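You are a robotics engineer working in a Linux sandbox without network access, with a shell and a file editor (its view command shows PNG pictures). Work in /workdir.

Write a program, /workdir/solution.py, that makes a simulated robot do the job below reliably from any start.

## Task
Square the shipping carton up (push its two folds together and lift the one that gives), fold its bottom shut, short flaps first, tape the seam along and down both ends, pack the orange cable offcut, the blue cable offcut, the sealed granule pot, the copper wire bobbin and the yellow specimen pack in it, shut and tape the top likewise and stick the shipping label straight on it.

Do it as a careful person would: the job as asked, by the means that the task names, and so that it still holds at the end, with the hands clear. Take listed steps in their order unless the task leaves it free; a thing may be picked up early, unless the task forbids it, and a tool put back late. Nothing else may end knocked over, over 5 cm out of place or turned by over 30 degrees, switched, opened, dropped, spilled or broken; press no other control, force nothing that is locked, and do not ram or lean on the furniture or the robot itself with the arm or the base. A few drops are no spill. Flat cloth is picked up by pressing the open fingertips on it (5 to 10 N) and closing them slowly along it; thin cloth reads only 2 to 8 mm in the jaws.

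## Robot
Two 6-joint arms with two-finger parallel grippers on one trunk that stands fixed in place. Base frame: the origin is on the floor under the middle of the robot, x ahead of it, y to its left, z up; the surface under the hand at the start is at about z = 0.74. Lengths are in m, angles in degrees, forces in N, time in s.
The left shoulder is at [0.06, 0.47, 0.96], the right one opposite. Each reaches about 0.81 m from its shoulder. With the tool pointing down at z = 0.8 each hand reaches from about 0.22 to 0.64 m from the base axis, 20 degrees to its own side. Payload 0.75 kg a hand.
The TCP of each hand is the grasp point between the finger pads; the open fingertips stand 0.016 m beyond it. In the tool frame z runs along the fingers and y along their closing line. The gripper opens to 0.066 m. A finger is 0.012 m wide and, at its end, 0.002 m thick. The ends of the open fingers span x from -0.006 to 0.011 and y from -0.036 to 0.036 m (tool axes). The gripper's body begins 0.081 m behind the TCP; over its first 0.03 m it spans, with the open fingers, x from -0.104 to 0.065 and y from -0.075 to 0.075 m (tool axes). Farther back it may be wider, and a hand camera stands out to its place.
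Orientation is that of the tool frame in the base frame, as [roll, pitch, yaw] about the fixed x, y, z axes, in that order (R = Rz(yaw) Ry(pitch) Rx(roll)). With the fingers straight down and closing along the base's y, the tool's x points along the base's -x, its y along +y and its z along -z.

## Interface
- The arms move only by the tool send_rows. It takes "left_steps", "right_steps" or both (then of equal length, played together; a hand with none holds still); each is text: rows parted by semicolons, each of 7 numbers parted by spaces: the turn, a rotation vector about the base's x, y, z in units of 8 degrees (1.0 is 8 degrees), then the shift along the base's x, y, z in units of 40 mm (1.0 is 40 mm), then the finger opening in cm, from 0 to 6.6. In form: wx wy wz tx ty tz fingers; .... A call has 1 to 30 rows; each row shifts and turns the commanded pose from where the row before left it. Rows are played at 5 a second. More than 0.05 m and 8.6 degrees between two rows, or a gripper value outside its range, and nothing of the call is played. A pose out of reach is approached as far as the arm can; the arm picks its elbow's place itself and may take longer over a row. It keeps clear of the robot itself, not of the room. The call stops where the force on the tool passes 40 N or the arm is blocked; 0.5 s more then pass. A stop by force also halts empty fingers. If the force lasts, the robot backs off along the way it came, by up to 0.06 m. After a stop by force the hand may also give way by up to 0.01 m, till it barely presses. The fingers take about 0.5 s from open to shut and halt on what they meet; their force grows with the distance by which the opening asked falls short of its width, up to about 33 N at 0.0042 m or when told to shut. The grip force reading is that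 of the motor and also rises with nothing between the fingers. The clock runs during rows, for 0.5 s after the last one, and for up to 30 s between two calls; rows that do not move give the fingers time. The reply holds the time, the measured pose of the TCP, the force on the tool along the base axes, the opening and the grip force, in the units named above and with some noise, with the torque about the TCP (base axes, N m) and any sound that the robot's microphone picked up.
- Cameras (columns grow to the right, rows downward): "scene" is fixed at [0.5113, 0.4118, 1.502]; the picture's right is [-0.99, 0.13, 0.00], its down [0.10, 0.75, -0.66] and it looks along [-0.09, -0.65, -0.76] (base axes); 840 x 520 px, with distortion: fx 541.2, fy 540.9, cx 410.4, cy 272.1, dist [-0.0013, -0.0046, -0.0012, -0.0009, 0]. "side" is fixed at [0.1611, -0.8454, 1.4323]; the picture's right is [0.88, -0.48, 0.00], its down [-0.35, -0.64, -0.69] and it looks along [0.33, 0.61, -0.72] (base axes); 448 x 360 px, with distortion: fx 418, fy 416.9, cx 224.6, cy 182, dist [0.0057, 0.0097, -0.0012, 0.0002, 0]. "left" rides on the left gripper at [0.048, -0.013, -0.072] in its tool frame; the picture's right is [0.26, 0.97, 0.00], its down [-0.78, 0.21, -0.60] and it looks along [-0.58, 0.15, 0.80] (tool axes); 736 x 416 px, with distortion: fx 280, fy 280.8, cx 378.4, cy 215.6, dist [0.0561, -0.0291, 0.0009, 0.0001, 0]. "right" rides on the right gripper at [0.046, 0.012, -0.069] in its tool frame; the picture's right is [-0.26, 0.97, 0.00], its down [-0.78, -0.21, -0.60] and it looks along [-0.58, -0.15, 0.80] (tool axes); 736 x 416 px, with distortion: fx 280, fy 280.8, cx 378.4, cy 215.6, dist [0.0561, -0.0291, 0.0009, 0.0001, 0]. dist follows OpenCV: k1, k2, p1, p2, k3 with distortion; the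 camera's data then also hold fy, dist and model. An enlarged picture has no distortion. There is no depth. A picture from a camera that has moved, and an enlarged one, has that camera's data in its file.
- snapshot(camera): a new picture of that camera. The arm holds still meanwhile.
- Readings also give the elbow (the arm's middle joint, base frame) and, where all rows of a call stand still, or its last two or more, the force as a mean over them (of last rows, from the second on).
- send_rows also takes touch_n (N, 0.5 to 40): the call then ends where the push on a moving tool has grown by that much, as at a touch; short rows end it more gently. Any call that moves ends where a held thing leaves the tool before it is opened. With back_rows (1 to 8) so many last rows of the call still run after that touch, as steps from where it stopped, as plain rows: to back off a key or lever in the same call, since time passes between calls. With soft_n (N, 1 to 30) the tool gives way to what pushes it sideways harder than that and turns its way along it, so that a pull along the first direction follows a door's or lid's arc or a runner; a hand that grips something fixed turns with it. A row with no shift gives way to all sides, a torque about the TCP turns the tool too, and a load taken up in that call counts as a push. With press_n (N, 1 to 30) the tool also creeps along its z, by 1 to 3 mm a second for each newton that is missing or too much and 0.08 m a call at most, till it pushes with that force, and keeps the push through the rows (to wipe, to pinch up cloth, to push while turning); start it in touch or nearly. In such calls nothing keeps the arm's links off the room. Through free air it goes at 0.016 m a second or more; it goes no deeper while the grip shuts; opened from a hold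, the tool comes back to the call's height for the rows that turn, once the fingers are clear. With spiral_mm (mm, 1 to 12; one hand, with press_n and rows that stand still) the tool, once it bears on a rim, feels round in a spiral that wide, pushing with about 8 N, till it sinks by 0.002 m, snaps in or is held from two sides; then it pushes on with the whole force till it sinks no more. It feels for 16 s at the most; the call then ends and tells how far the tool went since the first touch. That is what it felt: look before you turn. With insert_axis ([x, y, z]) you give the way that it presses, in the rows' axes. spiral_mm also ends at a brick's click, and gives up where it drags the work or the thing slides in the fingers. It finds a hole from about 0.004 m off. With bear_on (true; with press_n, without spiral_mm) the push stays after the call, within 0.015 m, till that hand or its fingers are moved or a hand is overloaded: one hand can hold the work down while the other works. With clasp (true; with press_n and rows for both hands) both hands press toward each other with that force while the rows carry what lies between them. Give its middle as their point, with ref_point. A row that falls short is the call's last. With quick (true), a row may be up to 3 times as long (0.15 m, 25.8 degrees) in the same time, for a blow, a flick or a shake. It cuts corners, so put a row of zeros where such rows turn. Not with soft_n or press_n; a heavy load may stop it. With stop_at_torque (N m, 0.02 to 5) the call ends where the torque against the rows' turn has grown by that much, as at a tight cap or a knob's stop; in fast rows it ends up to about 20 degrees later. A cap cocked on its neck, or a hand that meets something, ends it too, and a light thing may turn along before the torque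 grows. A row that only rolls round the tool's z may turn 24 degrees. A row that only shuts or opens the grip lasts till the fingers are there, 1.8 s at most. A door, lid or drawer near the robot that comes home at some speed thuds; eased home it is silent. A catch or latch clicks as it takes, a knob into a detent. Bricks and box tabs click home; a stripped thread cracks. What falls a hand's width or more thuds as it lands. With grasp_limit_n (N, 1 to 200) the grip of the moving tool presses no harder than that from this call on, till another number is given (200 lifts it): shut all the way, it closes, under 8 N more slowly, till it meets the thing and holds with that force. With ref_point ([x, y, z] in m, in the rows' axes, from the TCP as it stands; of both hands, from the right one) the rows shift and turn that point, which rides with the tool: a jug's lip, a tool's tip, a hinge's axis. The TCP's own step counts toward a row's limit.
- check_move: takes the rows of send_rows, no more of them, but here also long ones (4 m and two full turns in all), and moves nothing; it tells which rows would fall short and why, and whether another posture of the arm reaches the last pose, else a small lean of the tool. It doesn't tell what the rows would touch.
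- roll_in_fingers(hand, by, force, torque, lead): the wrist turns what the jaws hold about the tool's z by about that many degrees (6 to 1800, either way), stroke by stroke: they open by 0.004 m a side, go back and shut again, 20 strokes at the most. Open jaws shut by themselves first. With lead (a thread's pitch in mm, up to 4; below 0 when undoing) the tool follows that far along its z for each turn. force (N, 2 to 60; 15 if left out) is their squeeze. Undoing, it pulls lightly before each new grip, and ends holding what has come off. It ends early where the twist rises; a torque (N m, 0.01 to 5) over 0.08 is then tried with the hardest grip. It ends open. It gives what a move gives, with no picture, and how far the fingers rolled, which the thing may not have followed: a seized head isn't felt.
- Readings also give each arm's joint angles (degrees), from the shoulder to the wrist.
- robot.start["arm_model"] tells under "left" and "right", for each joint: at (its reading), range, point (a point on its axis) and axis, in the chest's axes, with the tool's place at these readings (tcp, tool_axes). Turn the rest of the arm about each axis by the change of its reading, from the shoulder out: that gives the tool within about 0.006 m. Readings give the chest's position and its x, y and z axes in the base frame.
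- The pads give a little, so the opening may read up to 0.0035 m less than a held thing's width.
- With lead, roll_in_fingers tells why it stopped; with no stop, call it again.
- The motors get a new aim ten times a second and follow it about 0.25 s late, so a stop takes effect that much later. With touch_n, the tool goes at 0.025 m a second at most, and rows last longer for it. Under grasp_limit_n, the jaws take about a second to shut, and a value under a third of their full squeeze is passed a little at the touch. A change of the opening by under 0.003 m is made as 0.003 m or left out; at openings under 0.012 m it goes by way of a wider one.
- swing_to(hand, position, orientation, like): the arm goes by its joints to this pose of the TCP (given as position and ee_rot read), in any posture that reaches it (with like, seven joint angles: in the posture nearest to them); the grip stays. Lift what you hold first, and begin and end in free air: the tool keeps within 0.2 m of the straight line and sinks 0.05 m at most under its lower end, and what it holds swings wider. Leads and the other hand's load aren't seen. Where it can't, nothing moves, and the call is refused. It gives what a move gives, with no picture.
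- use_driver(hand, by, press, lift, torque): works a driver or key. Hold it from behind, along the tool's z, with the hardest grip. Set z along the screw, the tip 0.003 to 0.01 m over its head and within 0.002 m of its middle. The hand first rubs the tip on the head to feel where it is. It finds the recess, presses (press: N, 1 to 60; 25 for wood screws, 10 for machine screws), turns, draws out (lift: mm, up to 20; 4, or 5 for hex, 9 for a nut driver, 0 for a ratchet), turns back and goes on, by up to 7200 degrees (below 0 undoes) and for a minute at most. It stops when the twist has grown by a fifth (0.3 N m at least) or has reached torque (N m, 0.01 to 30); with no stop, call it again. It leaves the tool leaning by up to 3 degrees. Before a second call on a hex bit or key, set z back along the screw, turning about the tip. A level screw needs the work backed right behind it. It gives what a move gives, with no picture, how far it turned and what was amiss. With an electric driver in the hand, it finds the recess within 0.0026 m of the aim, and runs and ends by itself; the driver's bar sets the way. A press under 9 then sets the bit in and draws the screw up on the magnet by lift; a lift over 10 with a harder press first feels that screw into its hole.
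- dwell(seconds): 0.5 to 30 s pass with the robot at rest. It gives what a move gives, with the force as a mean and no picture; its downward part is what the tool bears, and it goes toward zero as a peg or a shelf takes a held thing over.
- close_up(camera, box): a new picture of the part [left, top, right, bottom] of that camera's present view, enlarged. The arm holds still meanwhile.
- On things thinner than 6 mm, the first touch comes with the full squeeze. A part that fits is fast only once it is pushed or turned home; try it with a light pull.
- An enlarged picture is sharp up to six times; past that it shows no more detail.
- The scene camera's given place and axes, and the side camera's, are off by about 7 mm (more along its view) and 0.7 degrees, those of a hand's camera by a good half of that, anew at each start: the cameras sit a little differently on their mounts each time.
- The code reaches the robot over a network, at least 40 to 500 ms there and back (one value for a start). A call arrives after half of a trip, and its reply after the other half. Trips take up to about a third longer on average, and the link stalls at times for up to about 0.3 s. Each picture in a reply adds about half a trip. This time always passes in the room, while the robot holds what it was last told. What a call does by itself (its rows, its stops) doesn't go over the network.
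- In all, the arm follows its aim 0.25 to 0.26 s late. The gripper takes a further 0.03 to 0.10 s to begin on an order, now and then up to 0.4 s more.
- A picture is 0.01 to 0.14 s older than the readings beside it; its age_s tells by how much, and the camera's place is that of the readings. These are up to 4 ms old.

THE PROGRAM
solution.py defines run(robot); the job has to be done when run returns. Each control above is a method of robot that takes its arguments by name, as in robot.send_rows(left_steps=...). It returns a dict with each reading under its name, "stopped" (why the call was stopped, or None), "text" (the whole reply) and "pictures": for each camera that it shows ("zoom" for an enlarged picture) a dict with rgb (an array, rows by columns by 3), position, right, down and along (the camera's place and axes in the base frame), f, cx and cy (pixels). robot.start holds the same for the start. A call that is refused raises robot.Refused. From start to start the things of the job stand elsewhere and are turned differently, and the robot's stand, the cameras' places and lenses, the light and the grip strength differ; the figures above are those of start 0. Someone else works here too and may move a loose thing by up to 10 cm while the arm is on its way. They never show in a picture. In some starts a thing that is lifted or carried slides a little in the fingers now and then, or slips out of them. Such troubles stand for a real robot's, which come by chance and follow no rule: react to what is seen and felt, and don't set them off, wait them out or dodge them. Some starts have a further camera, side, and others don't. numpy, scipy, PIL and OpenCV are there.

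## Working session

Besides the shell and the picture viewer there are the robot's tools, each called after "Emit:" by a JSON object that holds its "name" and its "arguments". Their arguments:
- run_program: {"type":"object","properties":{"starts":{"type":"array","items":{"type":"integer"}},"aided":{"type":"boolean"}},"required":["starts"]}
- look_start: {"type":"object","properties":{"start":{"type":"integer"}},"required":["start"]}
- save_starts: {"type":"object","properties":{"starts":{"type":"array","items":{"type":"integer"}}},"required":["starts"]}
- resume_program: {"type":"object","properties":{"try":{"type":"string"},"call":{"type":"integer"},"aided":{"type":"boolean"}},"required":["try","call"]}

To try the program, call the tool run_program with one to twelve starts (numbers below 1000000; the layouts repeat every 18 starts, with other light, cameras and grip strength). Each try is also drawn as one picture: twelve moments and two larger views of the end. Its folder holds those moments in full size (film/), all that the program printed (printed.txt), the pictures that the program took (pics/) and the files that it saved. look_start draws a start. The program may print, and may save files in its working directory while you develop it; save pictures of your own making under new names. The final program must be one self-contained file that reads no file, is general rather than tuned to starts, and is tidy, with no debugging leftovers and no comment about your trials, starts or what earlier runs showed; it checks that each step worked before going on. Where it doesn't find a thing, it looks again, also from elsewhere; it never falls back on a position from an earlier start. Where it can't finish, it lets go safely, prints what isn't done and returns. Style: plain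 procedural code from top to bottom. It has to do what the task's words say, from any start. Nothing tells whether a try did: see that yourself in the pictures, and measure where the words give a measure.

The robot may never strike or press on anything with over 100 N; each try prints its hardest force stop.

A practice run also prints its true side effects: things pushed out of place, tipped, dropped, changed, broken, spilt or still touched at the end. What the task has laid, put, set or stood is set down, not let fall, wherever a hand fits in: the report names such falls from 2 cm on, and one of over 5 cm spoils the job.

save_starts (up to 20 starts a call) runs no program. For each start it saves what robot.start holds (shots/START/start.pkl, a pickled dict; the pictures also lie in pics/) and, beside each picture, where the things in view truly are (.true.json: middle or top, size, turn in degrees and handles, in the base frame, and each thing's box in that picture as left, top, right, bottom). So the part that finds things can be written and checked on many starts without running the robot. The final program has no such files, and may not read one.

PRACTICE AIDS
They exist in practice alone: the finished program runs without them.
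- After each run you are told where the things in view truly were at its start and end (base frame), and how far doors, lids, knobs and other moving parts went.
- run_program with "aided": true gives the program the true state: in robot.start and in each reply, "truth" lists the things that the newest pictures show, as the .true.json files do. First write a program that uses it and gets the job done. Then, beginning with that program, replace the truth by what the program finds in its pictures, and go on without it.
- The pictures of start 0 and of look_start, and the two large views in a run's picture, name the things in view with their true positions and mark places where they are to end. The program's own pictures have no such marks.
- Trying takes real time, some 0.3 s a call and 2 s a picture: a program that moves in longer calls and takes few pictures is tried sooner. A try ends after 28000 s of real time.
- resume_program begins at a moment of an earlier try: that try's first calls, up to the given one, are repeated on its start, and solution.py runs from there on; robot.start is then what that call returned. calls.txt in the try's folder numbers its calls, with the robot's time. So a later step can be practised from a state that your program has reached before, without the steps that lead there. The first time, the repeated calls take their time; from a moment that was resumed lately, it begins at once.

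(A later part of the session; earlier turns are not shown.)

```bash
cd /workdir && ls && wc -l src/*.py dev/*.py && cat b.sh && grep rest runs/068_start25/log.txt
```

```text
__pycache__
b.sh
dev
lib.py
mk.py
pics
runs
shots
solution.py
src
start0
   255 src/a_motion.py
   181 src/b_vision.py
   217 src/c_things.py
   106 src/d_room.py
   102 src/dev.py
    77 src/e_survey.py
   197 src/f_items.py
   106 src/g_carton.py
   189 src/h_square.py
    46 src/i_flaps.py
   127 src/j_tape.py
    58 src/k_pack.py
   217 dev/a_motion_v1.py
    46 dev/cal1.py
    29 dev/cal2.py
    28 dev/cal3.py
   130 dev/core0.py
    19 dev/d1.py
    34 dev/design.py
    25 dev/e1.py
    23 dev/e10.py
    25 dev/e11.py
    15 dev/e12.py
    13 dev/e13.py
    21 dev/e14.py
    23 dev/e15.py
    18 dev/e16.py
    14 dev/e17.py
    21 dev/e18.py
    17 dev/e19.py
    16 dev/e2.py
    13 dev/e20.py
    16 dev/e21.py
    12 dev/e22.py
    21 dev/e23.py
    17 dev/e24.py
    26 dev/e25.py
    10 dev/e26.py
    10 dev/e27.py
    16 dev/e28.py
    11 dev/e29.py
    20 dev/e3.py
     8 dev/e30.py
    10 dev/e31.py
    12 dev/e32.py
    21 dev/e33.py
    24 dev/e34.py
    18 dev/e4.py
    19 dev/e5.py
    18 dev/e6.py
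    20 dev/e7.py
    16 dev/e8.py
    10 dev/e9.py
     6 dev/ed.py
     9 dev/fl0.py
    26 dev/gun0.py
    23 dev/gun1.py
    35 dev/gun2.py
    31 dev/kin.py
    21 dev/layouts.py
     4 dev/pp.py
     8 dev/s1.py
    12 dev/t_bob.py
    17 dev/t_box.py
    16 dev/t_find.py
    14 dev/t_gun.py
    14 dev/t_lay.py
    15 dev/t_plan.py
    10 dev/t_tag.py
    11 dev/tr.py
    36 dev/vt.py
    14 dev/w0.py
    16 dev/x1.py
    10 dev/x_hand.py
  3091 total
#!/bin/bash
# build an experiment: b.sh files...
cd /workdir; cat src/[a-z]_*.py src/dev.py "$@" > solution.py; python3 -m py_compile solution.py
   T rest C(450 -97 792) yaw-48 W=89 lb=90 lt=82 rt=77
   T rest C(450 -97 792) yaw-48 W=89 lb=90 lt=83 rt=79
```

```bash
cd /workdir && cat src/a_motion.py src/b_vision.py
```

```text
import re
from itertools import islice, product

import cv2
import numpy as np
from scipy.spatial import cKDTree
from scipy.spatial.transform import Rotation

A = np.array
X, Y, Z = np.eye(3)
DOWN = np.diag([-1.0, 1.0, -1.0])
TABLE = 0.74
HANDS = ("left", "right")
SHOULDER = {"left": A([0.06, 0.47, 0.96]), "right": A([0.06, -0.47, 0.96])}
UPPER_ARM, UPPER_ARM_OFFSET, FOREARM, WRIST = 0.3058, 11.22, 0.300, 0.1997
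FOLDED, STRETCH = 0.16, 0.598
FRICTION_BAND = A([0.22, 0.82, 0.48, 0.26, 0.28, 0.26])
TIP = 0.016
OPEN = 0.066

S = {}  # the robot, its last reply, the commanded poses and openings, and what is known of the scene


class Failed(Exception):
    """A step could not be done."""


# ---------------------------------------------------------------- geometry

def unit(v):
    return A(v, float) / np.linalg.norm(v)


def rot(axis, deg):
    return Rotation.from_rotvec(unit(axis) * np.radians(deg)).as_matrix()


def turned(degs):
    return Rotation.from_rotvec(np.radians(degs)).as_matrix()


def heading(deg):
    return rot(Z, deg)[:, 0]


def azimuth(v):
    return np.degrees(np.arctan2(v[1], v[0]))


def wrap(deg, period=360):
    return (deg + period / 2) % period - period / 2


def sin(deg):
    return np.sin(np.radians(deg))


def cos(deg):
    return np.cos(np.radians(deg))


def at_height(p, z):
    return A([p[0], p[1], z])


def turn_between(R1, R2):
    return np.degrees(Rotation.from_matrix(R2 @ R1.T).as_rotvec())


def tool(az, tilt=0, roll=0):
    """Fingers down, swung by tilt toward the azimuth az, then rolled about themselves."""
    return rot(Z, az) @ rot(Y, -tilt) @ DOWN @ rot(Z, roll)


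def tip_at(p, R, gap=None):
    """The waypoint that puts the middle of the fingertips at p."""
    return A(p, float) - TIP * R[:, 2], R, gap


def joints_for(hand, p, R):
    """The six joint angles for a TCP pose, and the distance from shoulder to wrist."""
    d = A(p) - WRIST * R[:, 2] - SHOULDER[hand]
    span = np.linalg.norm(d)
    s = min(span, UPPER_ARM + FOREARM - 1e-6)
    rise = np.degrees(np.arctan2(d[2], np.hypot(d[0], d[1])))
    up = rise + np.degrees(np.arccos(np.clip((UPPER_ARM ** 2 + s * s - FOREARM ** 2) / (2 * UPPER_ARM * s), -1, 1)))
    pitch = -np.degrees(np.arctan2(s * sin(rise) - UPPER_ARM * sin(up), s * cos(rise) - UPPER_ARM * cos(up)))
    q1, q2 = azimuth(d), 90 - up - UPPER_ARM_OFFSET
    wrist = (rot(Z, q1) @ rot(Y, pitch)).T @ R @ tool(0, 90).T
    return A([q1, q2, pitch - q2 + 90, *Rotation.from_matrix(wrist).as_euler("XYX", degrees=True)]), span


def pose_for(hand, q):
    """The TCP pose at six joint angles."""
    fore = rot(Z, q[0]) @ rot(Y, q[1] + q[2] - 90)
    R = fore @ Rotation.from_euler("XYX", q[3:], degrees=True).as_matrix() @ tool(0, 90)
    upper = rot(Z, q[0]) @ rot(Y, q[1] + UPPER_ARM_OFFSET) @ Z
    return SHOULDER[hand] + UPPER_ARM * upper + FOREARM * fore[:, 0] + WRIST * R[:, 2], R


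def leeway(hand, p, R):
    """How far a pose lies within the arm's range; a degree of a joint counts as 2 mm."""
    q, span = joints_for(hand, p, R)
    return min(STRETCH - span, span - FOLDED, min(70 - q[1], 172 - abs(q[3]), q[4] - 4, 126 - q[4], 172 - abs(q[5])) / 500)


def reaches(hand, p, R):
    return leeway(hand, p, R) > 0.015


# ---------------------------------------------------------------- motion

def bent(hand, p, R, joints, shift):
    """A TCP pose after each joint has turned on a little and the arm's foot has shifted."""
    q = joints_for(hand, p, R)[0]
    (p0, R0), (p1, R1) = pose_for(hand, q), pose_for(hand, q + joints)
    return p + p1 - p0 + shift, R1 @ R0.T @ R


def reading(hand):
    reply = S["reply"]
    return A(reply[hand + "_position"]), Rotation.from_euler("xyz", reply[hand + "_ee_rot"], degrees=True).as_matrix()


def pose(hand):
    """The true TCP pose: the reading, put right by the arm's calibration."""
    return bent(hand, *reading(hand), S["error"][hand][:6], S["error"][hand][6:9])


def fingertips(hand):
    p, R = pose(hand)
    return p + TIP * R[:, 2]


def opening(hand):
    return S["reply"][hand + "_finger_gap"]


def shifted(hand, d, R=None, gap=None):
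    """The waypoint that lies d from the pose aimed at."""
    return S["aim"][hand][0] + A(d, float), R, gap


def lead(hand, before, p, R, slack):
    """The command that brings the tool to (p, R): friction keeps each joint behind its command, so it is led by that much."""
    q = joints_for(hand, p, R)[0]
    band = FRICTION_BAND * [1, np.linalg.norm((p - WRIST * R[:, 2] - SHOULDER[hand])[:2]) / 0.35, 1, 1, 1, 1]
    slack = np.clip(slack + 8 * wrap(q - joints_for(hand, *before)[0]), -band, band)
    return bent(hand, p, R, slack - S["error"][hand][:6], -S["error"][hand][6:9]), slack


def rebase(hand):
    """In free air the tool is where it reads: go on from there."""
    S["aim"][hand] = pose(hand)
    S["command"][hand] = lead(hand, pose(hand), *pose(hand), S["slack"][hand])[0]


def in_steps(ways, step, turn, hold):
    """Cut waypoints (position, orientation, opening; None keeps one) into steps of one row each."""
    steps = {h: [(*S["aim"][h], S["gap"][h])] for h in ways}
    for i in range(max(map(len, ways.values()))):
        legs = {}
        for h, way in ways.items():
            now, point = steps[h][-1], [*way[min(i, len(way) - 1)], None, None]
            p, R, gap = [now[k] if point[k] is None else point[k] for k in range(3)]
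            legs[h] = now, A(p) - now[0], turn_between(now[1], R), gap
        n = max(1, *(int(np.ceil(max(np.linalg.norm(d) / step, np.linalg.norm(w) / turn) - 1e-6)) for _, d, w, _ in legs.values()))
        for h, (now, d, w, gap) in legs.items():
            steps[h] += [(now[0] + d * k / n, turned(w * k / n) @ now[1], gap) for k in range(1, n + 1)]
    return {h: way[1:] + way[-1:] * hold for h, way in steps.items()}


def rows_for(hand, steps):
    """The rows for these steps, and the aim, command, slack and opening after each."""
    aim, command, slack = S["aim"][hand], S["command"][hand], S["slack"][hand]
    rows, states = [], []
    for p, R, gap in steps:
        wanted, slack = lead(hand, aim, p, R, slack)
        d, w = wanted[0] - command[0], turn_between(command[1], wanted[1])
        d, w = d / max(1, np.linalg.norm(d) / 0.049), w / max(1, np.linalg.norm(w) / 8.5)
        aim, command = (p, R), (command[0] + d, turned(w) @ command[1])
        rows.append(A([*(w / 8), *(d / 0.04), min(6.6, gap * 100)]))
        states.append((aim, command, slack, gap))
    return rows, states


def go(step=0.04, turn=8, hold=0, left=None, right=None, **options):
    """Play waypoints for one hand or both. Gives None, or why the move ended early."""
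    steps = in_steps({h: way for h, way in zip(HANDS, (left, right)) if way}, step, turn, hold)
    for first in range(0, len(next(iter(steps.values()))), 30):
        plan = {h: rows_for(h, steps[h][first:first + 30]) for h in steps}
        text = {h + "_steps": ";".join(" ".join("%.5f" % v for v in row) for row in plan[h][0]) for h in plan}
        reply = S["reply"] = S["robot"].send_rows(**text, **options)
        S["heard"] += " ".join(re.findall(r"heard: (.*)", reply["text"]))
        short = re.search(r"(left|right) hand out of reach[^\n]*", reply["text"])
        why = reply["stopped"] or (short and short.group(0))
        row = why and re.search(r"row (\d+)", why)
        for h, (rows, states) in plan.items():
            last = min(int(row.group(1)), len(rows)) - 1 if row else -1
            aim, command, slack, S["gap"][h] = states[last]
            if why and "row's line" in why:
                way = rows[last][3:6] / max(1e-9, np.linalg.norm(rows[last][3:6]))
                aim, command = [(p + way * ((now(h)[0] - p) @ way), R) for (p, R), now in ((aim, pose), (command, reading))]
            elif reply["stopped"] or (short and short.group(1) == h):
                aim, command, slack = pose(h), reading(h), np.zeros(6)
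            S["aim"][h], S["command"][h], S["slack"][h] = aim, command, slack
        if why:
            return why
    return None


def move(hand, *way, **options):
    return go(**{hand: list(way)}, **options)


def grip(hand, gap, hold=3, **options):
    return move(hand, (None, None, gap), hold=hold, **options)


def wait(seconds):
    S["reply"] = S["robot"].dwell(seconds=seconds)


def touch(hand, d, force=8):
    """Move by d until the fingers meet something; true if they did. The joints' friction is taken up first, lest it pass for a touch."""
    end = shifted(hand, d)
    return bool(move(hand, shifted(hand, unit(d) * 0.006), step=0.003) or move(hand, end, step=0.004, touch_n=force))


def settle(within=0.003, **goals):
    """In free air, bring one hand or both exactly to a waypoint."""
    for _ in range(3):
        for h in goals:
            rebase(h)
        off = {h: [goal] for h, goal in goals.items() if np.linalg.norm(goal[0] - pose(h)[0]) > within
               or (len(goal) > 1 and np.linalg.norm(turn_between(pose(h)[1], goal[1])) > 1.5)}
        if not off or go(step=0.01, turn=3, **off):
            return


def arc(hand, start, p, R, gap=None):
    """Waypoints through free air: the wrist joints turn evenly while the TCP goes in a straight line."""
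    q0, q1 = joints_for(hand, *start[:2])[0], joints_for(hand, p, R)[0]
    way = []
    for k in np.linspace(0, 1, int(max(np.abs(q1 - q0).max() / 8, np.linalg.norm(p - start[0]) / 0.04)) + 2)[1:]:
        by_joints, facing = pose_for(hand, q0 + (q1 - q0) * k)
        straight = start[0] + (A(p) - start[0]) * k
        way.append((straight if leeway(hand, straight, facing) > -0.008 and joints_for(hand, straight, facing)[1] < STRETCH else by_joints, facing, gap))
    return way


def begin(robot):
    S.update(robot=robot, reply=robot.start, heard="", error={h: np.zeros(15) for h in HANDS}, grey={}, fingers={}, eye={}, at={}, clouds={}, load={}, packed=[])
    S["aim"], S["command"] = {h: pose(h) for h in HANDS}, {h: reading(h) for h in HANDS}
    S["slack"], S["gap"] = {h: np.zeros(6) for h in HANDS}, {h: opening(h) for h in HANDS}


# ---------------------------------------------------------------- pictures

# hue from, hue to, strength from, strength to, least brightness; all against the grey of the table
COLOURS = {"card": (42, 95, 0.14, 0.55, 0.25), "yellow": (76, 100, 0.42, 9, 0.2), "tape": (48, 75, 0.5, 9, 0.2),
           "orange": (20, 48, 0.36, 9, 0.3), "copper": (25, 55, 0.4, 9, 0.1), "red": (-12, 17, 0.25, 9, 0.2),
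           "blue": (200, 260, 0.25, 9, 0.15)}
DARK = 0.36
MARGIN = 8
PLATFORM_FRONT, PLATFORM_TOP = 0.17, 0.833


def view_of(camera, picture):
    """A picture without its distortion, with the camera's data and, for a hand's camera, that hand's reading."""
    K = A([[picture["f"], 0, picture["cx"]], [0, picture.get("fy", picture["f"]), picture["cy"]], [0, 0, 1]])
    size = picture["rgb"].shape[1::-1]
    maps = cv2.initUndistortRectifyMap(K, A(picture.get("dist", np.zeros(5)), float), None, K, size, cv2.CV_32FC1)
    rgb = cv2.remap(np.ascontiguousarray(picture["rgb"], np.float32), *maps, cv2.INTER_LINEAR, borderMode=cv2.BORDER_REPLICATE)
    view = dict(camera=camera, K=K, size=A(size), given=(A(picture["position"]), A([picture[k] for k in ("right", "down", "along")]).T),
                read=reading(camera) if camera in HANDS else None)
    rgb = cv2.GaussianBlur(rgb, (0, 0), 0.7)
    if camera not in S["grey"]:
        S["grey"][camera] = table_grey(view, rgb)
    view["rgb"] = rgb / S["grey"][camera]
    red, green, blue = np.log(view["rgb"] + 0.04).transpose(2, 0, 1)
    view.update(hue=np.degrees(np.arctan2(green - blue, red - green)), strength=np.hypot(red - green, green - blue),
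                bright=view["rgb"].max(2), white=np.minimum(green, blue) / 0.3, dull=-np.minimum(green, blue) / 0.3)
    view["open"] = camera in HANDS and opening(camera) > OPEN - 0.004
    return view


def table_grey(view, rgb):
    spots = np.mgrid[0.25:0.62:0.004, -0.7:0.3:0.004, TABLE:TABLE + 1].reshape(3, -1).T
    colours = sample(rgb, project(view, spots)[None])[0]
    steps = np.abs(np.diff(np.log(colours + 5), axis=1))
    return np.median(colours[(steps.max(1) < 0.17) & (colours[:, 1] > 65)], 0).astype(np.float32)


def look(camera):
    return view_of(camera, S["robot"].snapshot(camera=camera)["pictures"][camera])


def placed(view, error=None):
    """The true place and axes of the camera that took a picture."""
    if not view["read"]:
        return view["given"]
    error = S["error"][view["camera"]] if error is None else error
    if view.get("known", (None,))[0] != error.tobytes():
        (p, R), (place, axes) = view["read"], view["given"]
        q, Q = bent(view["camera"], p, R, error[:6], error[6:9])
        view["known"] = error.tobytes(), (q + Q @ R.T @ (place - p + axes @ error[9:12]), Q @ R.T @ axes @ turned(error[12:]))
    return view["known"][1]


def project(view, points, error=None):
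    place, axes = placed(view, error)
    d = (A(points) - place) @ axes
    return d[..., :2] / np.maximum(d[..., 2:], 0.01) * np.diag(view["K"])[:2] + view["K"][:2, 2]


def on_level(view, pixels, z):
    """Where the rays through these pixels meet the height z."""
    place, axes = placed(view)
    flat = (A(pixels, float) - view["K"][:2, 2]) / np.diag(view["K"])[:2]
    rays = flat @ axes[:, :2].T + axes[:, 2]
    return place + rays * (z - place[2]) / np.minimum(rays[..., 2:], -0.02)


def sample(image, pixels):
    return cv2.remap(image, np.float32(np.clip(pixels, -9, 9999)), None, cv2.INTER_LINEAR, borderValue=0)


def in_frame(view, pixels):
    return ((pixels > MARGIN) & (pixels < view["size"] - MARGIN)).all(-1)


def in_sight(view, pixels):
    """Which of these pixels lie in the picture and are not hidden by the hand's own fingers or the robot's platform."""
    fingers = S["fingers"][view["camera"]] if view["open"] and view["camera"] in S["fingers"] else np.float32(view["bright"] < DARK)
    return in_frame(view, pixels) & (sample(fingers, pixels) < 0.5) & (on_level(view, pixels, PLATFORM_TOP)[..., 0] > PLATFORM_FRONT + 0.008)


def ramp(value, at, width):
    return np.clip((value - at) / width + 0.5, 0, 1)


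def likeness(view, colour):
    """How much each pixel looks like a colour, from 0 to 1."""
    if colour not in view:
        first, last, weak, strong, dim = COLOURS[colour]
        off = np.abs(wrap(view["hue"] - (first + last) / 2))
        view[colour] = np.float32(ramp(-off, (first - last) / 2, 8) * ramp(view["strength"], weak, 0.6 * weak)
                                  * ramp(-view["strength"], -strong, 0.15) * ramp(view["bright"], dim, 0.1))
    return view[colour]


# ---------------------------------------------------------------- fitting shapes to outlines

def outline(view, corners, sizes, clear):
    """Points on the outline of a union of convex parts, each as two corners, a share between them and an outward normal."""
    ends = np.cumsum([0, *sizes])
    hulls = [a + cv2.convexHull(np.float32(corners[a:b]), returnPoints=False)[:, 0] for a, b in zip(ends, ends[1:])]
    cover = np.zeros(view["size"][::-1], np.float32)
    for hull in hulls:
        cv2.fillConvexPoly(cover, np.int32(np.round(corners[hull] * 16)), 1, shift=4)
    i, j = np.concatenate(hulls), np.concatenate([np.roll(hull, -1) for hull in hulls])
    length = np.linalg.norm(corners[j] - corners[i], axis=1)
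    count = np.clip(np.round(length / 6), 1, 400).astype(int) * (length > 1)
    i, j, t = np.repeat(i, count), np.repeat(j, count), np.concatenate([(np.arange(n) + 0.5) / max(n, 1) for n in count])[:, None]
    points, normals = corners[i] * (1 - t) + corners[j] * t, (corners[j] - corners[i]) @ [[0, -1], [1, 0]] / np.repeat(length, count)[:, None]
    beyond = sample(cover, points[None] + normals[None] * np.linspace(2, clear, 4)[:, None, None]) if len(i) else np.zeros((1, 0))
    keep = in_frame(view, points) & (beyond.max(0) < 0.5)
    return i[keep], j[keep], t[keep], points[keep], normals[keep]


def match(view, corners, sizes, colour, width):
    """Seek the edge of a colour across the outline, up to width pixels off. Dark pixels may be fingers and tell nothing."""
    i, j, t, points, normals = outline(view, corners, sizes, max(2.5, width / 2))
    steps = np.arange(-width - 2, width + 2.01, 0.5)
    pixels = points[:, None] + normals[:, None] * steps[:, None]
    if not len(i):
        return i, j, t, points, normals, 0
    like, lit = sample(likeness(view, colour), pixels), in_sight(view, pixels)
    if colour in COLOURS:
        lit &= (sample(view["bright"], pixels) > DARK) | (like > 0.5)
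    drop = (like[:, :-8] - like[:, 8:]) * lit[:, 8:] * lit[:, :-8]
    offsets = steps[4:-4]
    best = np.argmax(np.minimum(drop, 1 + drop / 10) * (1 - 0.35 * (offsets / width) ** 2), 1)
    peak = drop[np.arange(len(i)), best]
    weights = np.maximum(drop - 0.4 * peak[:, None], 0) * (np.abs(np.arange(len(offsets)) - best[:, None]) <= 6)
    found = peak > 0.5
    edges = points + normals * (weights @ offsets / (weights.sum(1) + 1e-9))[:, None]
    seen = found | (lit[:, len(steps) // 2 - 5] & lit[:, len(steps) // 2 + 5])
    return i[found], j[found], t[found], edges[found], normals[found], seen.sum()


def fit(views, shape, guess, spread, widths=(20, 12, 6, 3), errors=None, more=None):
    """Fit the parameters of a shape, a list of (colour, convex parts), to its outlines in the views.

    Gives the parameters, how far each may still be off, and for each view how many outline points agree and how many were seen."""
    guess, spread = A(guess, float), A(spread, float)
    x = guess.copy()

    def drawn(x):
        bodies = [(colour, np.concatenate(parts), [len(part) for part in parts]) for colour, parts in shape(x)]
        return [(view, project(view, points, errors and errors(x)[view["camera"]]), sizes, colour)
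                for view in views for colour, points, sizes in bodies]

    def misses(x):
        return [((c[i] * (1 - t) + c[j] * t - edges) * normals).sum(1) for (_, c, _, _), (i, j, t, edges, normals, _) in zip(drawn(x), matches)]

    def misfit(x):
        return np.concatenate([*misses(x), more(x) if more else []])

    for width in widths:
        matches = [match(*body, width) for body in drawn(x)]
        r = misfit(x)
        J = np.stack([(misfit(x + step) - r) / 0.01 for step in np.diag(spread) * 0.01], 1)
        move_by, held = np.zeros(len(x)), len(r) - (len(more(x)) if more else 0)
        for scale in np.geomspace(width / 2, max(1, width / 6), 6):
            weights = np.r_[0.1 / (1 + ((r + J @ move_by)[:held] / scale) ** 2) ** 2 / max(1, width / 4), np.ones(len(r) - held)]
            H = J.T @ (J * weights[:, None]) + np.eye(len(x))
            move_by = -np.linalg.solve(H, J.T @ (weights * r) + (x - guess) / spread)
        x = x + move_by * spread
    agree = A([((np.abs(miss) < 2).sum(), m[5]) for miss, m in zip(misses(x), matches)]).reshape(len(views), -1, 2).sum(1)
    return x, np.sqrt(np.diag(np.linalg.inv(H))) * spread, agree


def frame(x, y, az, z=TABLE):
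    """A function that takes points from a thing's own axes to the base frame."""
    R = rot(Z, az)
    return lambda points: A(points, float) @ R.T + [x, y, z]


def block(x, y, z):
    return A([(a, b, c) for a in x for b in y for c in z], float)


def drum(radius, z, centre=(0, 0), corners=16):
    return A([(centre[0] + radius * cos(a), centre[1] + radius * sin(a), h) for a in np.arange(corners) * 360 / corners for h in z])
```

```bash
cd /workdir && cat src/c_things.py src/d_room.py src/e_survey.py
```

```text
# ---------------------------------------------------------------- calibration

ERROR_SPREAD = A([0.5, 0.5, 0.5, 2, 2, 2, 0.004, 0.004, 0.004, 0.002, 0.002, 0.006, 0.35, 0.35, 0.35])
FINGER_CORNERS = A([[0.0075, -0.033, 0.017], [0.0075, 0.033, 0.017]])


def flat_shape(x):
    place = frame(*x[:3])
    panels = ((-0.2025, -0.0375, 0.1325, 0.0075, 0.0135), (-0.0325, 0.2025, 0.1365, 0.0135, 0.0135), (0.0375, 0.2025, 0.132, 0.003, 0.008),
              (-0.2025, 0.0325, 0.1345, 0.002, 0.002), (-0.2055, 0.2055, 0.049, 0.005, 0.012))
    return [("card", [place([(a, -t, za), (a, t, za), (b, t, zb), (b, -t, zb)]) for a, b, t, za, zb in panels])]


def finger_corners(views):
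    """Where the corners of the open fingertips lie in a hand's pictures; they are what stays dark in all of them."""
    bright, (p, R) = np.max([view["bright"] for view in views], 0), views[0]["read"]
    found = []
    for corner in FINGER_CORNERS:
        at, beyond = project(views[0], p + A([corner, corner + A([1, -20 * corner[1], 1]) / 1000]) @ R.T, np.zeros(15))
        left, top = np.int32(at) - 50
        patch = bright[top:top + 100, left:left + 100]
        _, labels, stats, _ = cv2.connectedComponentsWithStats(np.uint8(patch < np.percentile(patch, [5, 70]).mean()))
        pixels = np.argwhere(labels == 1 + np.argmax(stats[1:, 4]))[:, ::-1] + [left, top]
        found.append(pixels[np.argmax(pixels @ (beyond - at))])
    return A(found)


def finger_mask(views):
    """The pixels that a hand's open fingers hide."""
    dark = np.uint8(np.sort([view["bright"] for view in views], 0)[-2] < 0.5)
    return np.float32(cv2.dilate(cv2.morphologyEx(dark, cv2.MORPH_OPEN, np.ones((3, 3))), np.ones((9, 9))))


def calibrate(views, flat):
    """Find the errors of both arms and cameras, and the flat carton's pose, from pictures of it."""
    first = {h: next(view for view in views if view["camera"] == h) for h in HANDS}
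    corners = {h: finger_corners([view for view in views if view["camera"] == h]) for h in HANDS}

    def errors(x):
        return {"left": x[3:18], "right": x[18:]}

    def corner_misses(x):
        on_hand = {h: np.r_[np.zeros(9), errors(x)[h][9:]] for h in HANDS}
        return np.ravel([project(first[h], first[h]["read"][0] + FINGER_CORNERS @ first[h]["read"][1].T, on_hand[h]) - corners[h] for h in HANDS]) / 2

    x, sd, agree = fit(views, flat_shape, np.r_[flat, np.zeros(30)], np.r_[0.05, 0.05, 10, ERROR_SPREAD, ERROR_SPREAD],
                      (45, 35, 25, 18, 12, 8, 5, 3), errors, corner_misses)
    return x[:3], errors(x), agree


# ---------------------------------------------------------------- finding things

ORANGE, BLUE, POT, BOBBIN, PACK = "orange cable offcut", "blue cable offcut", "sealed granule pot", "copper wire bobbin", "yellow specimen pack"
# colour, length, width, height
ITEMS = {ORANGE: ("orange", 0.15, 0.028, 0.028), BLUE: ("blue", 0.15, 0.024, 0.024), POT: ("red", 0.044, 0.044, 0.04),
         BOBBIN: ("copper", 0.048, 0.048, 0.036), PACK: ("yellow", 0.084, 0.042, 0.028)}
TAGS = {BOBBIN: (0.0305, 0.0127), PACK: (0.07, 0.027)}  # the white tags on their tops
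LABEL = (0.114, 0.076, TABLE + 0.075)
FEEDER = block((-0.026, 0.084), (-0.059, 0.059), (0, 0.075))
# the tape gun's own axes: from the middle of its handle, x toward the nose, y toward the roll, z along the roll's axis
GUN = "tape gun"
GUN_HEIGHT = TABLE + 0.029
HANDLE = block((-0.058, 0.07), (-0.0105, 0.0105), (-0.013, 0.013))
HUB = drum(0.0365, (0.027,), (0.13, 0.0265))
ROLL = drum(0.0535, (-0.025, 0.025), (0.13, 0.0265))
NOSE = block((0.17, 0.25), (-0.05, 0.02), (-0.029, 0.029))
ROLLER, ROLLER_RADIUS = A([0.234, -0.0335, 0]), 0.012
BAND = np.concatenate([drum(ROLLER_RADIUS, (-0.025, 0.025), ROLLER[:2]), block((0.183,), (0.03,), (-0.025, 0.025))])  # the tape from the roll to the roller


def plan_grid(x, y, z, cell):
    return np.mgrid[x[0]:x[1]:cell, y[0]:y[1]:cell, z:z + 1][..., 0].transpose(1, 2, 0)


def spread_out(views, grid, image):
    """The median over the views of an image of each, laid on the points of a grid; NaN where none sees it."""
    layers = []
    for view in views:
        pixels, (place, axes) = project(view, grid), placed(view)
        seen = in_sight(view, pixels) & ((grid - place) @ axes[:, 2] > 0.04) & (place[2] - grid[..., 2] > 0.4 * np.linalg.norm(grid - place, axis=2))
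        layers.append(np.ma.masked_array(sample(np.float32(image(view)), pixels), ~seen))
    return np.float32(np.ma.median(np.ma.stack(layers), 0).filled(np.nan))


def votes_for(views, colour, grid):
    """For each point of a grid: 1 where the views show the colour, -1 where they show another, 0 where none can tell."""
    return np.nan_to_num(2 * spread_out(views, grid, lambda view: likeness(view, colour)) - 1)


def best_place(votes, grid, pattern, azimuths):
    """Where a pattern of weighted rectangles (x from, x to, y from, y to, weight; later ones cover earlier ones) gathers most votes."""
    cell, best = grid[1, 0, 0] - grid[0, 0, 0], (-9,)
    half = int(np.abs(A(pattern)[:, :4]).max() * 1.42 / cell) + 1
    offsets = np.mgrid[-half:half + 1, -half:half + 1].transpose(1, 2, 0) * cell
    for az in azimuths:
        x, y = (offsets @ rot(Z, az)[:2, :2]).transpose(2, 0, 1)
        owner = np.max([(k + 1) * ((x >= a) & (x <= b) & (y >= c) & (y <= d)) for k, (a, b, c, d, _) in enumerate(pattern)], 0)
        kernel = (np.r_[0, A(pattern)[:, 4]] / np.maximum(1, np.bincount(owner.ravel(), minlength=len(pattern) + 1)))[owner]
        scores = cv2.filter2D(votes, -1, np.float32(kernel), borderType=cv2.BORDER_CONSTANT)
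        at = np.unravel_index(np.argmax(scores), scores.shape)
        best = max(best, (scores[at], *grid[at][:2], az))
    return A(best[1:]), best[0]


def patch(length, width, rim):
    return [(-length / 2 - rim, length / 2 + rim, -width / 2 - rim, width / 2 + rim, -0.3), (-length / 2, length / 2, -width / 2, width / 2, 0.7)]


def refine(views, shape, rough, least=12, share=0.5):
    """Fit a shape's place on the table from a rough one; None unless most of its outline agrees."""
    x, _, agree = fit(views, shape, rough, (0.015, 0.015, 10), (14, 8, 5, 3))
    return x if agree[:, 0].sum() >= max(least, share * agree[:, 1].sum()) else None


def find_flat(views):
    grid = plan_grid((0.1, 0.68), (-0.7, 0.2), TABLE + 0.008, 0.006)
    rough, score = best_place(votes_for(views, "card", grid), grid, patch(0.41, 0.27, 0.03), range(-135, -44, 3))
    return rough if score > 0.3 else None


def item_corners(name):
    _, length, width, height = ITEMS[name]
    if "cable" in name:
        return drum(width / 2, (-length / 2, length / 2))[:, ::-1] + Z * height / 2
    return drum(width / 2, (0, height)) if length == width else block((-length / 2, length / 2), (-width / 2, width / 2), (0, height))


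def item_shape(name):
    colour, _, _, height = ITEMS[name]
    parts = [(colour, drum(0.022, (0.03, 0.04)) if name == POT else item_corners(name))] * (name != BOBBIN)
    if name in TAGS:
        parts.append(("white", block(*A(TAGS[name])[:, None] * [-0.5, 0.5], (height,))))
    return lambda x: [(colour, [frame(*x)(corners)]) for colour, corners in parts]


def find_item(views, name, x_range, y_range):
    """An item's x, y and azimuth, or None."""
    colour, length, width, height = ITEMS[name]
    grid = plan_grid(x_range, y_range, TABLE + height * (0.5 if "cable" in name else 1), 0.003)
    if name in TAGS:
        votes, (length, width) = tag_votes(views, name, grid), TAGS[name]
    else:
        votes = cv2.morphologyEx(votes_for(views, colour, grid), cv2.MORPH_CLOSE, np.ones((9, 9) if name == POT else (1, 1)))
    if "label" in S["at"]:
        votes[(np.abs((grid - at_height(S["at"]["label"], 0)) @ rot(Z, S["at"]["label"][2]) - X * 0.015)[..., :2] < (0.075, 0.062)).all(2)] = -1
    for _ in range(4):
        rough, score = best_place(votes, grid, patch(length, width, 0.012), range(-90, 90, 180 if name == POT else 6))
        place = refine(views, item_shape(name), rough, least=8, share=0.7 if name == BOBBIN else 0.55) if score > 0.15 else None
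        if place is not None:
            return place
        votes[np.linalg.norm(grid[..., :2] - rough[:2], axis=2) < 0.025] = -1
    return None


def tag_votes(views, name, grid):
    """Votes for white, where the item's own colour lies near and no other item's right beside it."""
    votes = np.nan_to_num(np.clip(spread_out(views, grid, lambda view: 2 * above_table(view) - 1), -1, 1), nan=-0.5)
    own = np.max([votes_for([view], ITEMS[name][0], grid) for view in views], 0)
    other = np.max([votes_for(views, colour, grid) for colour in {"red", "yellow", "card"} - {ITEMS[name][0], name == PACK and "card"}], 0)
    return np.where((cv2.dilate(own, np.ones((25, 25))) > 0.3) & (cv2.dilate(other, np.ones((7, 7))) < 0.3), votes, np.float32(-1))


def above_table(view):
    """How much whiter than the table each pixel is."""
    return view["white"] - np.median(view["white"][(view["bright"] > 0.55) & (view["strength"] < 0.08)])


def label_shape(x):
    length, width, height = LABEL
    return [("white", [frame(*x, height)(block((-length / 2, length / 2), (-width / 2, width / 2), (0,)))]),
            ("dull", [frame(*x)(FEEDER)])]


def find_label(views):
    """The middle of the label on its feeder, and the azimuth from its free end to its far end."""
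    grid = plan_grid((0.3, 0.75), (-0.25, 0.35), LABEL[2], 0.003)
    votes = np.nan_to_num(np.clip(spread_out(views, grid, lambda view: view["white"] + 0.5), -1, 1))
    rough, score = best_place(votes, grid, [(-0.024, 0.082, -0.057, 0.057, -0.5), (-0.055, 0.057, -0.038, 0.038, 0.5)], range(-45, 46, 3))
    return refine(views, label_shape, rough) if score > 0.3 else None


def gun_shape(x):
    place = frame(*x, GUN_HEIGHT)
    return [("red", [place(HANDLE)]), ("red", [place(HUB)])]


def find_gun(views):
    grid = plan_grid((0.15, 0.8), (-0.9, -0.3), TABLE + 0.048, 0.004)
    pattern = [(-0.07, 0.08, -0.03, 0.03, -0.2), (-0.058, 0.07, -0.011, 0.011, 0.4), (0.1, 0.16, -0.004, 0.056, 0.4)]
    rough, score = best_place(votes_for(views, "red", grid), grid, pattern, range(-60, 61, 3))
    return refine(views, gun_shape, rough) if score > 0.3 else None


def filled(corners, cell=0.012):
    """Points all over an upright convex thing, from its corners."""
    hull = np.float32(corners[cv2.convexHull(np.float32(corners[:, :2]), returnPoints=False)[:, 0], :2])
    low, high = corners.min(0), corners.max(0)
    rim = np.concatenate([np.linspace(a, b, int(np.linalg.norm(b - a) / cell) + 1, endpoint=False) for a, b in zip(hull, np.roll(hull, -1, 0))])
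    inner = [p for p in plan_grid((low[0], high[0]), (low[1], high[1]), 0, cell).reshape(-1, 3)[:, :2] if cv2.pointPolygonTest(hull, tuple(p), False) > 0]
    sides = [np.c_[rim, np.full(len(rim), z)] for z in np.linspace(high[2], low[2], int((high[2] - low[2]) / cell) + 1, endpoint=False)]
    return np.concatenate([*sides, np.c_[np.reshape(inner, (-1, 2)), np.full(len(inner), high[2])]])


def find_table(views):
    """The x of the table's near edge, the y of its left edge, and the leaflet's foot (x, y, azimuth) or None."""
    grid = plan_grid((0.15, 0.72), (-0.8, 0.62), TABLE, 0.004)
    level = spread_out(views, grid, above_table)
    warm = spread_out(views, grid, lambda view: np.log((view["rgb"][..., 0] + 0.04) / (view["rgb"][..., 1] + 0.04)))
    bare = (np.abs(level) < 0.7) & (np.abs(warm - np.nanmedian(warm[40:90])) < 0.03)
    rows, columns = bare[:, 25:260].mean(1), bare[40:].mean(0)
    near = grid[max(k for k in range(45) if k < 5 or rows[k - 3:k].max() < 0.15), 0, 0]
    left = grid[0, min(k for k in range(250, len(columns)) if k > len(columns) - 4 or columns[k:k + 3].max() < 0.15), 1]
    paper = np.float32(np.where(bare, -1, np.nan_to_num(warm) > 0.025))
    leaflet, score = best_place(paper[75:, 25:240], grid[75:, 25:240], [(-0.025, 0, -0.2, 0.2, -0.5), (0.001, 0.05, -0.2, 0.2, 0.5)], range(-21, 22, 3))
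    return near, left, leaflet if score > 0.55 else None


# ---------------------------------------------------------------- room to move

# the boxes that hold the gripper's rail, its cameras and the wrist, in the tool frame
BODY = A([[(-0.028, -0.075, -0.125), (0.028, 0.075, -0.07)], [(-0.104, -0.035, -0.14), (0.065, 0.035, -0.078)],
          [(-0.05, -0.05, -0.26), (0.05, 0.05, -0.12)]])
BODY_CORNERS = np.concatenate([block(*box.T) for box in BODY])
PLATFORM = block((0.14, PLATFORM_FRONT), (-0.6, 0.6), (0.8, PLATFORM_TOP))
REST = {"left": (A([0.27, 0.3, 1.08]), tool(0), OPEN), "right": (A([0.27, -0.55, 1.08]), tool(0), OPEN)}


def obstacles(*without):
    """Points on all known things but the named ones."""
    return np.concatenate([cloud for name, cloud in S["clouds"].items() if name not in without])


def apart(points, cloud):
    return cKDTree(cloud).query(points)[0].min()


def room(p, R, gap, cloud):
    """How far the hand at this pose is from a cloud of points, and its body from the table."""
    q = (cloud[np.abs(cloud - p + 0.1 * R[:, 2]).max(1) < 0.22] - p) @ R
    back = np.clip((TIP - q[:, 2]) / 0.075, 0, 1)
    fingers = np.max([np.abs(q[:, 0] - 0.002) - 0.009 - 0.006 * back, np.abs(q[:, 1]) - gap / 2 - 0.003 - 0.033 * back, np.abs(q[:, 2] + 0.03) - 0.046], 0)
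    body = np.maximum(BODY[:, :1] - q, q - BODY[:, 1:]).max(2)
    return min(fingers.min(initial=0.1), body.min(initial=0.1), p[2] + (BODY_CORNERS @ R[2]).min() - TABLE)


def margin(poses, cloud):
    """The least leeway and room of some (hand, waypoint) pairs."""
    return min(min(leeway(h, p, R), room(p, R, gap, cloud) + 0.005) for h, (p, R, gap) in poses)


def raised(hand, p, R, z):
    """The point above p at height z, drawn toward the shoulder until the arm reaches it."""
    p = at_height(p, max(z, p[2]))
    for _ in range(12):
        p = p + at_height(SHOULDER[hand] - p, 0) * 0.03 * (joints_for(hand, p, R)[1] > STRETCH - 0.012)
    return p, R


def route(hand, p, R, gap=None):
    """Waypoints to a pose that keep the hand and its load clear of all known things, with no more of a detour than need be."""
    ends, cloud, load = [S["aim"][hand], (A(p), R)], obstacles(), S["load"].get(hand)
    tree = load is not None and cKDTree(cloud)

    def clear(q, Q):
        return min(room(q, Q, S["gap"][hand] if gap is None else gap, cloud), tree.query(q + load @ Q.T)[0].min() if tree else 1)

    def spare(q, Q, _):
        """Near its ends a way may pass as closely as they lie."""
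        return clear(q, Q) - min(0.025, *(close + 0.2 * np.linalg.norm(np.r_[q - e, turn_between(Q, E) / 500]) for (e, E), close in zip(ends, at_ends)))

    at_ends, best = [clear(*end) - 0.003 for end in ends], (-9, None)
    for rise, back in [(None, 0), *product((0, 0.04, 0.08, 0.13, 0.19, 0.26), (0, 0.07))]:
        backed = [(e - back * E[:, 2] * reaches(hand, e - back * E[:, 2], E), E) for e, E in ends]
        stops = ends if rise is None else [ends[0], backed[0], *(raised(hand, *end, max(e[2] for e, _ in ends) + rise) for end in backed), backed[1], ends[1]]
        way = [point for a, b in zip(stops, stops[1:]) if a[1] is not b[1] or b is ends[1] or np.any(a[0] != b[0]) for point in arc(hand, a, *b, gap)]
        worst = min(min(spare(*point), leeway(hand, *point[:2]) + 0.009) for point in way)
        if worst >= 0:
            return way
        best = max(best, (worst - len(way) / 20000, way), key=lambda tried: tried[0])
    return best[1]


def travel(left=None, right=None, **options):
    """Take one hand or both through free air to a waypoint. Gives None, or why they did not get there."""
    goals = {h: point for h, point in zip(HANDS, (left, right)) if point}
    for _ in range(2):
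        why = go(**{h: route(h, *point) for h, point in goals.items()}, **options)
        if not why or "out of reach" not in why:
            break
    if not why:
        for h in goals:
            rebase(h)
    return why


def vantage(hand, points, az=None, slope=55):
    """A free waypoint from which the hand's camera has these points in sight, looking about toward az and down by slope."""
    points = points[::len(points) // 60 + 1]
    target, eye, cloud, ways = (points.min(0) + points.max(0)) / 2, S["eye"][hand], obstacles(), []
    az = azimuth(target - SHOULDER[hand]) if az is None else az
    for turn, steeper, aside in product(range(-45, 46, 15), (-20, -10, 0, 10, 20), (2, 10, 18)):
        R, sight = tool(az + turn, 54 - slope - steeper + aside), heading(az + turn) * cos(slope + steeper) - Z * sin(slope + steeper)
        for distance in (0.22, 0.28, 0.34, 0.4, 0.46, 0.52, 0.58):
            view = dict(eye, given=(target - distance * sight, R @ eye["given"][1]))
            pixels = project(view, points)[None]
            worth = 2 * in_frame(view, pixels).mean() + in_sight(view, pixels).mean() - abs(turn) / 300 - abs(steeper) / 200 - 0.6 * distance
            ways.append((worth, view["given"][0] - R @ eye["given"][0], R))
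    for _, p, R in sorted(ways, key=lambda way: -way[0]):
        if p[0] > 0.2 and p[2] > 0.86 and reaches(hand, p, R) and room(p, R, OPEN, cloud) > 0.03:
            return p, R, OPEN
    return REST[hand]


def around(place, size):
    """Points on the table around a place."""
    return plan_grid(place[0] + A([-size, size]), place[1] + A([-size, size]), TABLE + 0.02, size / 3).reshape(-1, 3)


def look_from(hand, p, R, gap=OPEN):
    travel(**{hand: (A(p), R, gap)})
    return look(hand)


# ---------------------------------------------------------------- the survey

LOOKOUTS = {
    "right": [((0.25, -0.33, 1.12), (0, 0, 0)), ((0.4, -0.25, 1), (-60, 40, 180)), ((0.3, -0.15, 1), (75, 40, 90)),
              ((0.4, -0.2, 1), (150, 30, -90)), ((0.3, -0.45, 1), (60, 50, 180)), ((0.36, -0.6, 1.1), (0, 0, 0))],
    "left": [((0.4, 0.24, 1.08), (0, 0, 0)), ((0.4, 0.05, 1), (-120, 20, -90)), ((0.4, 0.2, 1), (-135, 50, 0)),
             ((0.35, 0.1, 1), (-30, 50, 180)), ((0.25, 0.05, 1.1), (15, 20, 180)), ((0.25, 0.15, 1.1), (0, 0, 0))]}
FLAT = block((-0.2055, 0.2055), (-0.1365, 0.1365), (0, 0.013))


def note(name, place, floor=TABLE):
    """Keep a thing's place, and the points that it fills."""
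    if name == GUN:
        parts = [part + Z * (GUN_HEIGHT - TABLE) for part in (HANDLE, ROLL, NOSE)]
    elif name == "leaflet":
        parts = [block((k, k + 0.001), (-0.21, 0.21), (k * 1.43, k * 1.43 + 0.001)) for k in np.arange(0, 0.19, 0.01)]
    else:
        parts = [item_corners(name)] if name in ITEMS else [FLAT] if name == "flat" else [FEEDER, block((-0.057, -0.026), (-0.04, 0.04), (0.07, 0.075))]
    S["at"][name] = A(place)
    S["clouds"][name] = np.concatenate([filled(frame(*place, floor)(part)) for part in parts])


def seek(name, views, near=None):
    """Find a thing in these views, within 0.14 m of a place if one is given, and note where it is."""
    if name in ITEMS:
        ranges = [(v - 0.2, v + 0.2) for v in near[:2]] if near is not None else ((S["edge"] - 0.05, 0.8), (-0.45, S["side"] + 0.05))
        place = find_item(views, name, *ranges)
    else:
        place = {GUN: find_gun, "label": find_label}[name](views)
    if place is not None:
        note(name, place)
    return place is not None


def search(name):
    """Look for a thing from one place after another until it is found."""
    spots = [("right", (0.4, -0.6)), ("right", (0.5, -0.45)), ("right", (0.45, -0.75))] if name == GUN else [
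        ("left", (0.42, 0.12)), ("left", (0.42, 0.35)), ("left", (0.55, 0.1)), ("right", (0.42, -0.1)), ("right", (0.42, -0.4))]
    for slope, (hand, spot) in product((65, 50), spots):
        travel(**{h: REST[h] for h in HANDS if h != hand})
        if seek(name, [look_from(hand, *vantage(hand, around(spot, 0.15), slope=slope))]):
            return
    raise Failed("the %s was not found" % name)


def survey():
    """Calibrate both arms on the flat carton, and find all things."""
    S["clouds"]["platform"] = filled(PLATFORM, 0.02)
    for lift in (0, 0.02, 0.04):
        views = []
        travel(**REST)
        for hand, lookouts in LOOKOUTS.items():
            views += [look_from(hand, p + Z * lift, tool(*angles)) for p, angles in lookouts]
            travel(**{hand: REST[hand]})
        rough = find_flat(views)
        if rough is not None:
            flat, errors, agree = calibrate(views, rough)
            if all(sum(good > max(30, 0.75 * seen) for good, seen in half) >= 3 for half in np.split(agree, 2)):
                break
    else:
        raise Failed("the flat carton was not found")
    S["error"] = errors
    by_hand = {h: [view for view in views if view["camera"] == h] for h in HANDS}
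    for h in HANDS:
        rebase(h)
        view = by_hand[h][0]
        (p, R), (place, axes) = view["read"], view["given"]
        S["eye"][h] = dict(camera=h, K=view["K"], size=view["size"], open=True, read=None, given=((place - p) @ R, R.T @ axes))
        S["fingers"][h] = finger_mask(by_hand[h])
    note("flat", flat)
    S["edge"], S["side"], leaflet = find_table(views)
    if leaflet is not None:
        note("leaflet", leaflet)
    for name in [name for name in (GUN, "label", *ITEMS) if not seek(name, by_hand["right"][::5] if name == GUN else by_hand["left"])]:
        search(name)
```

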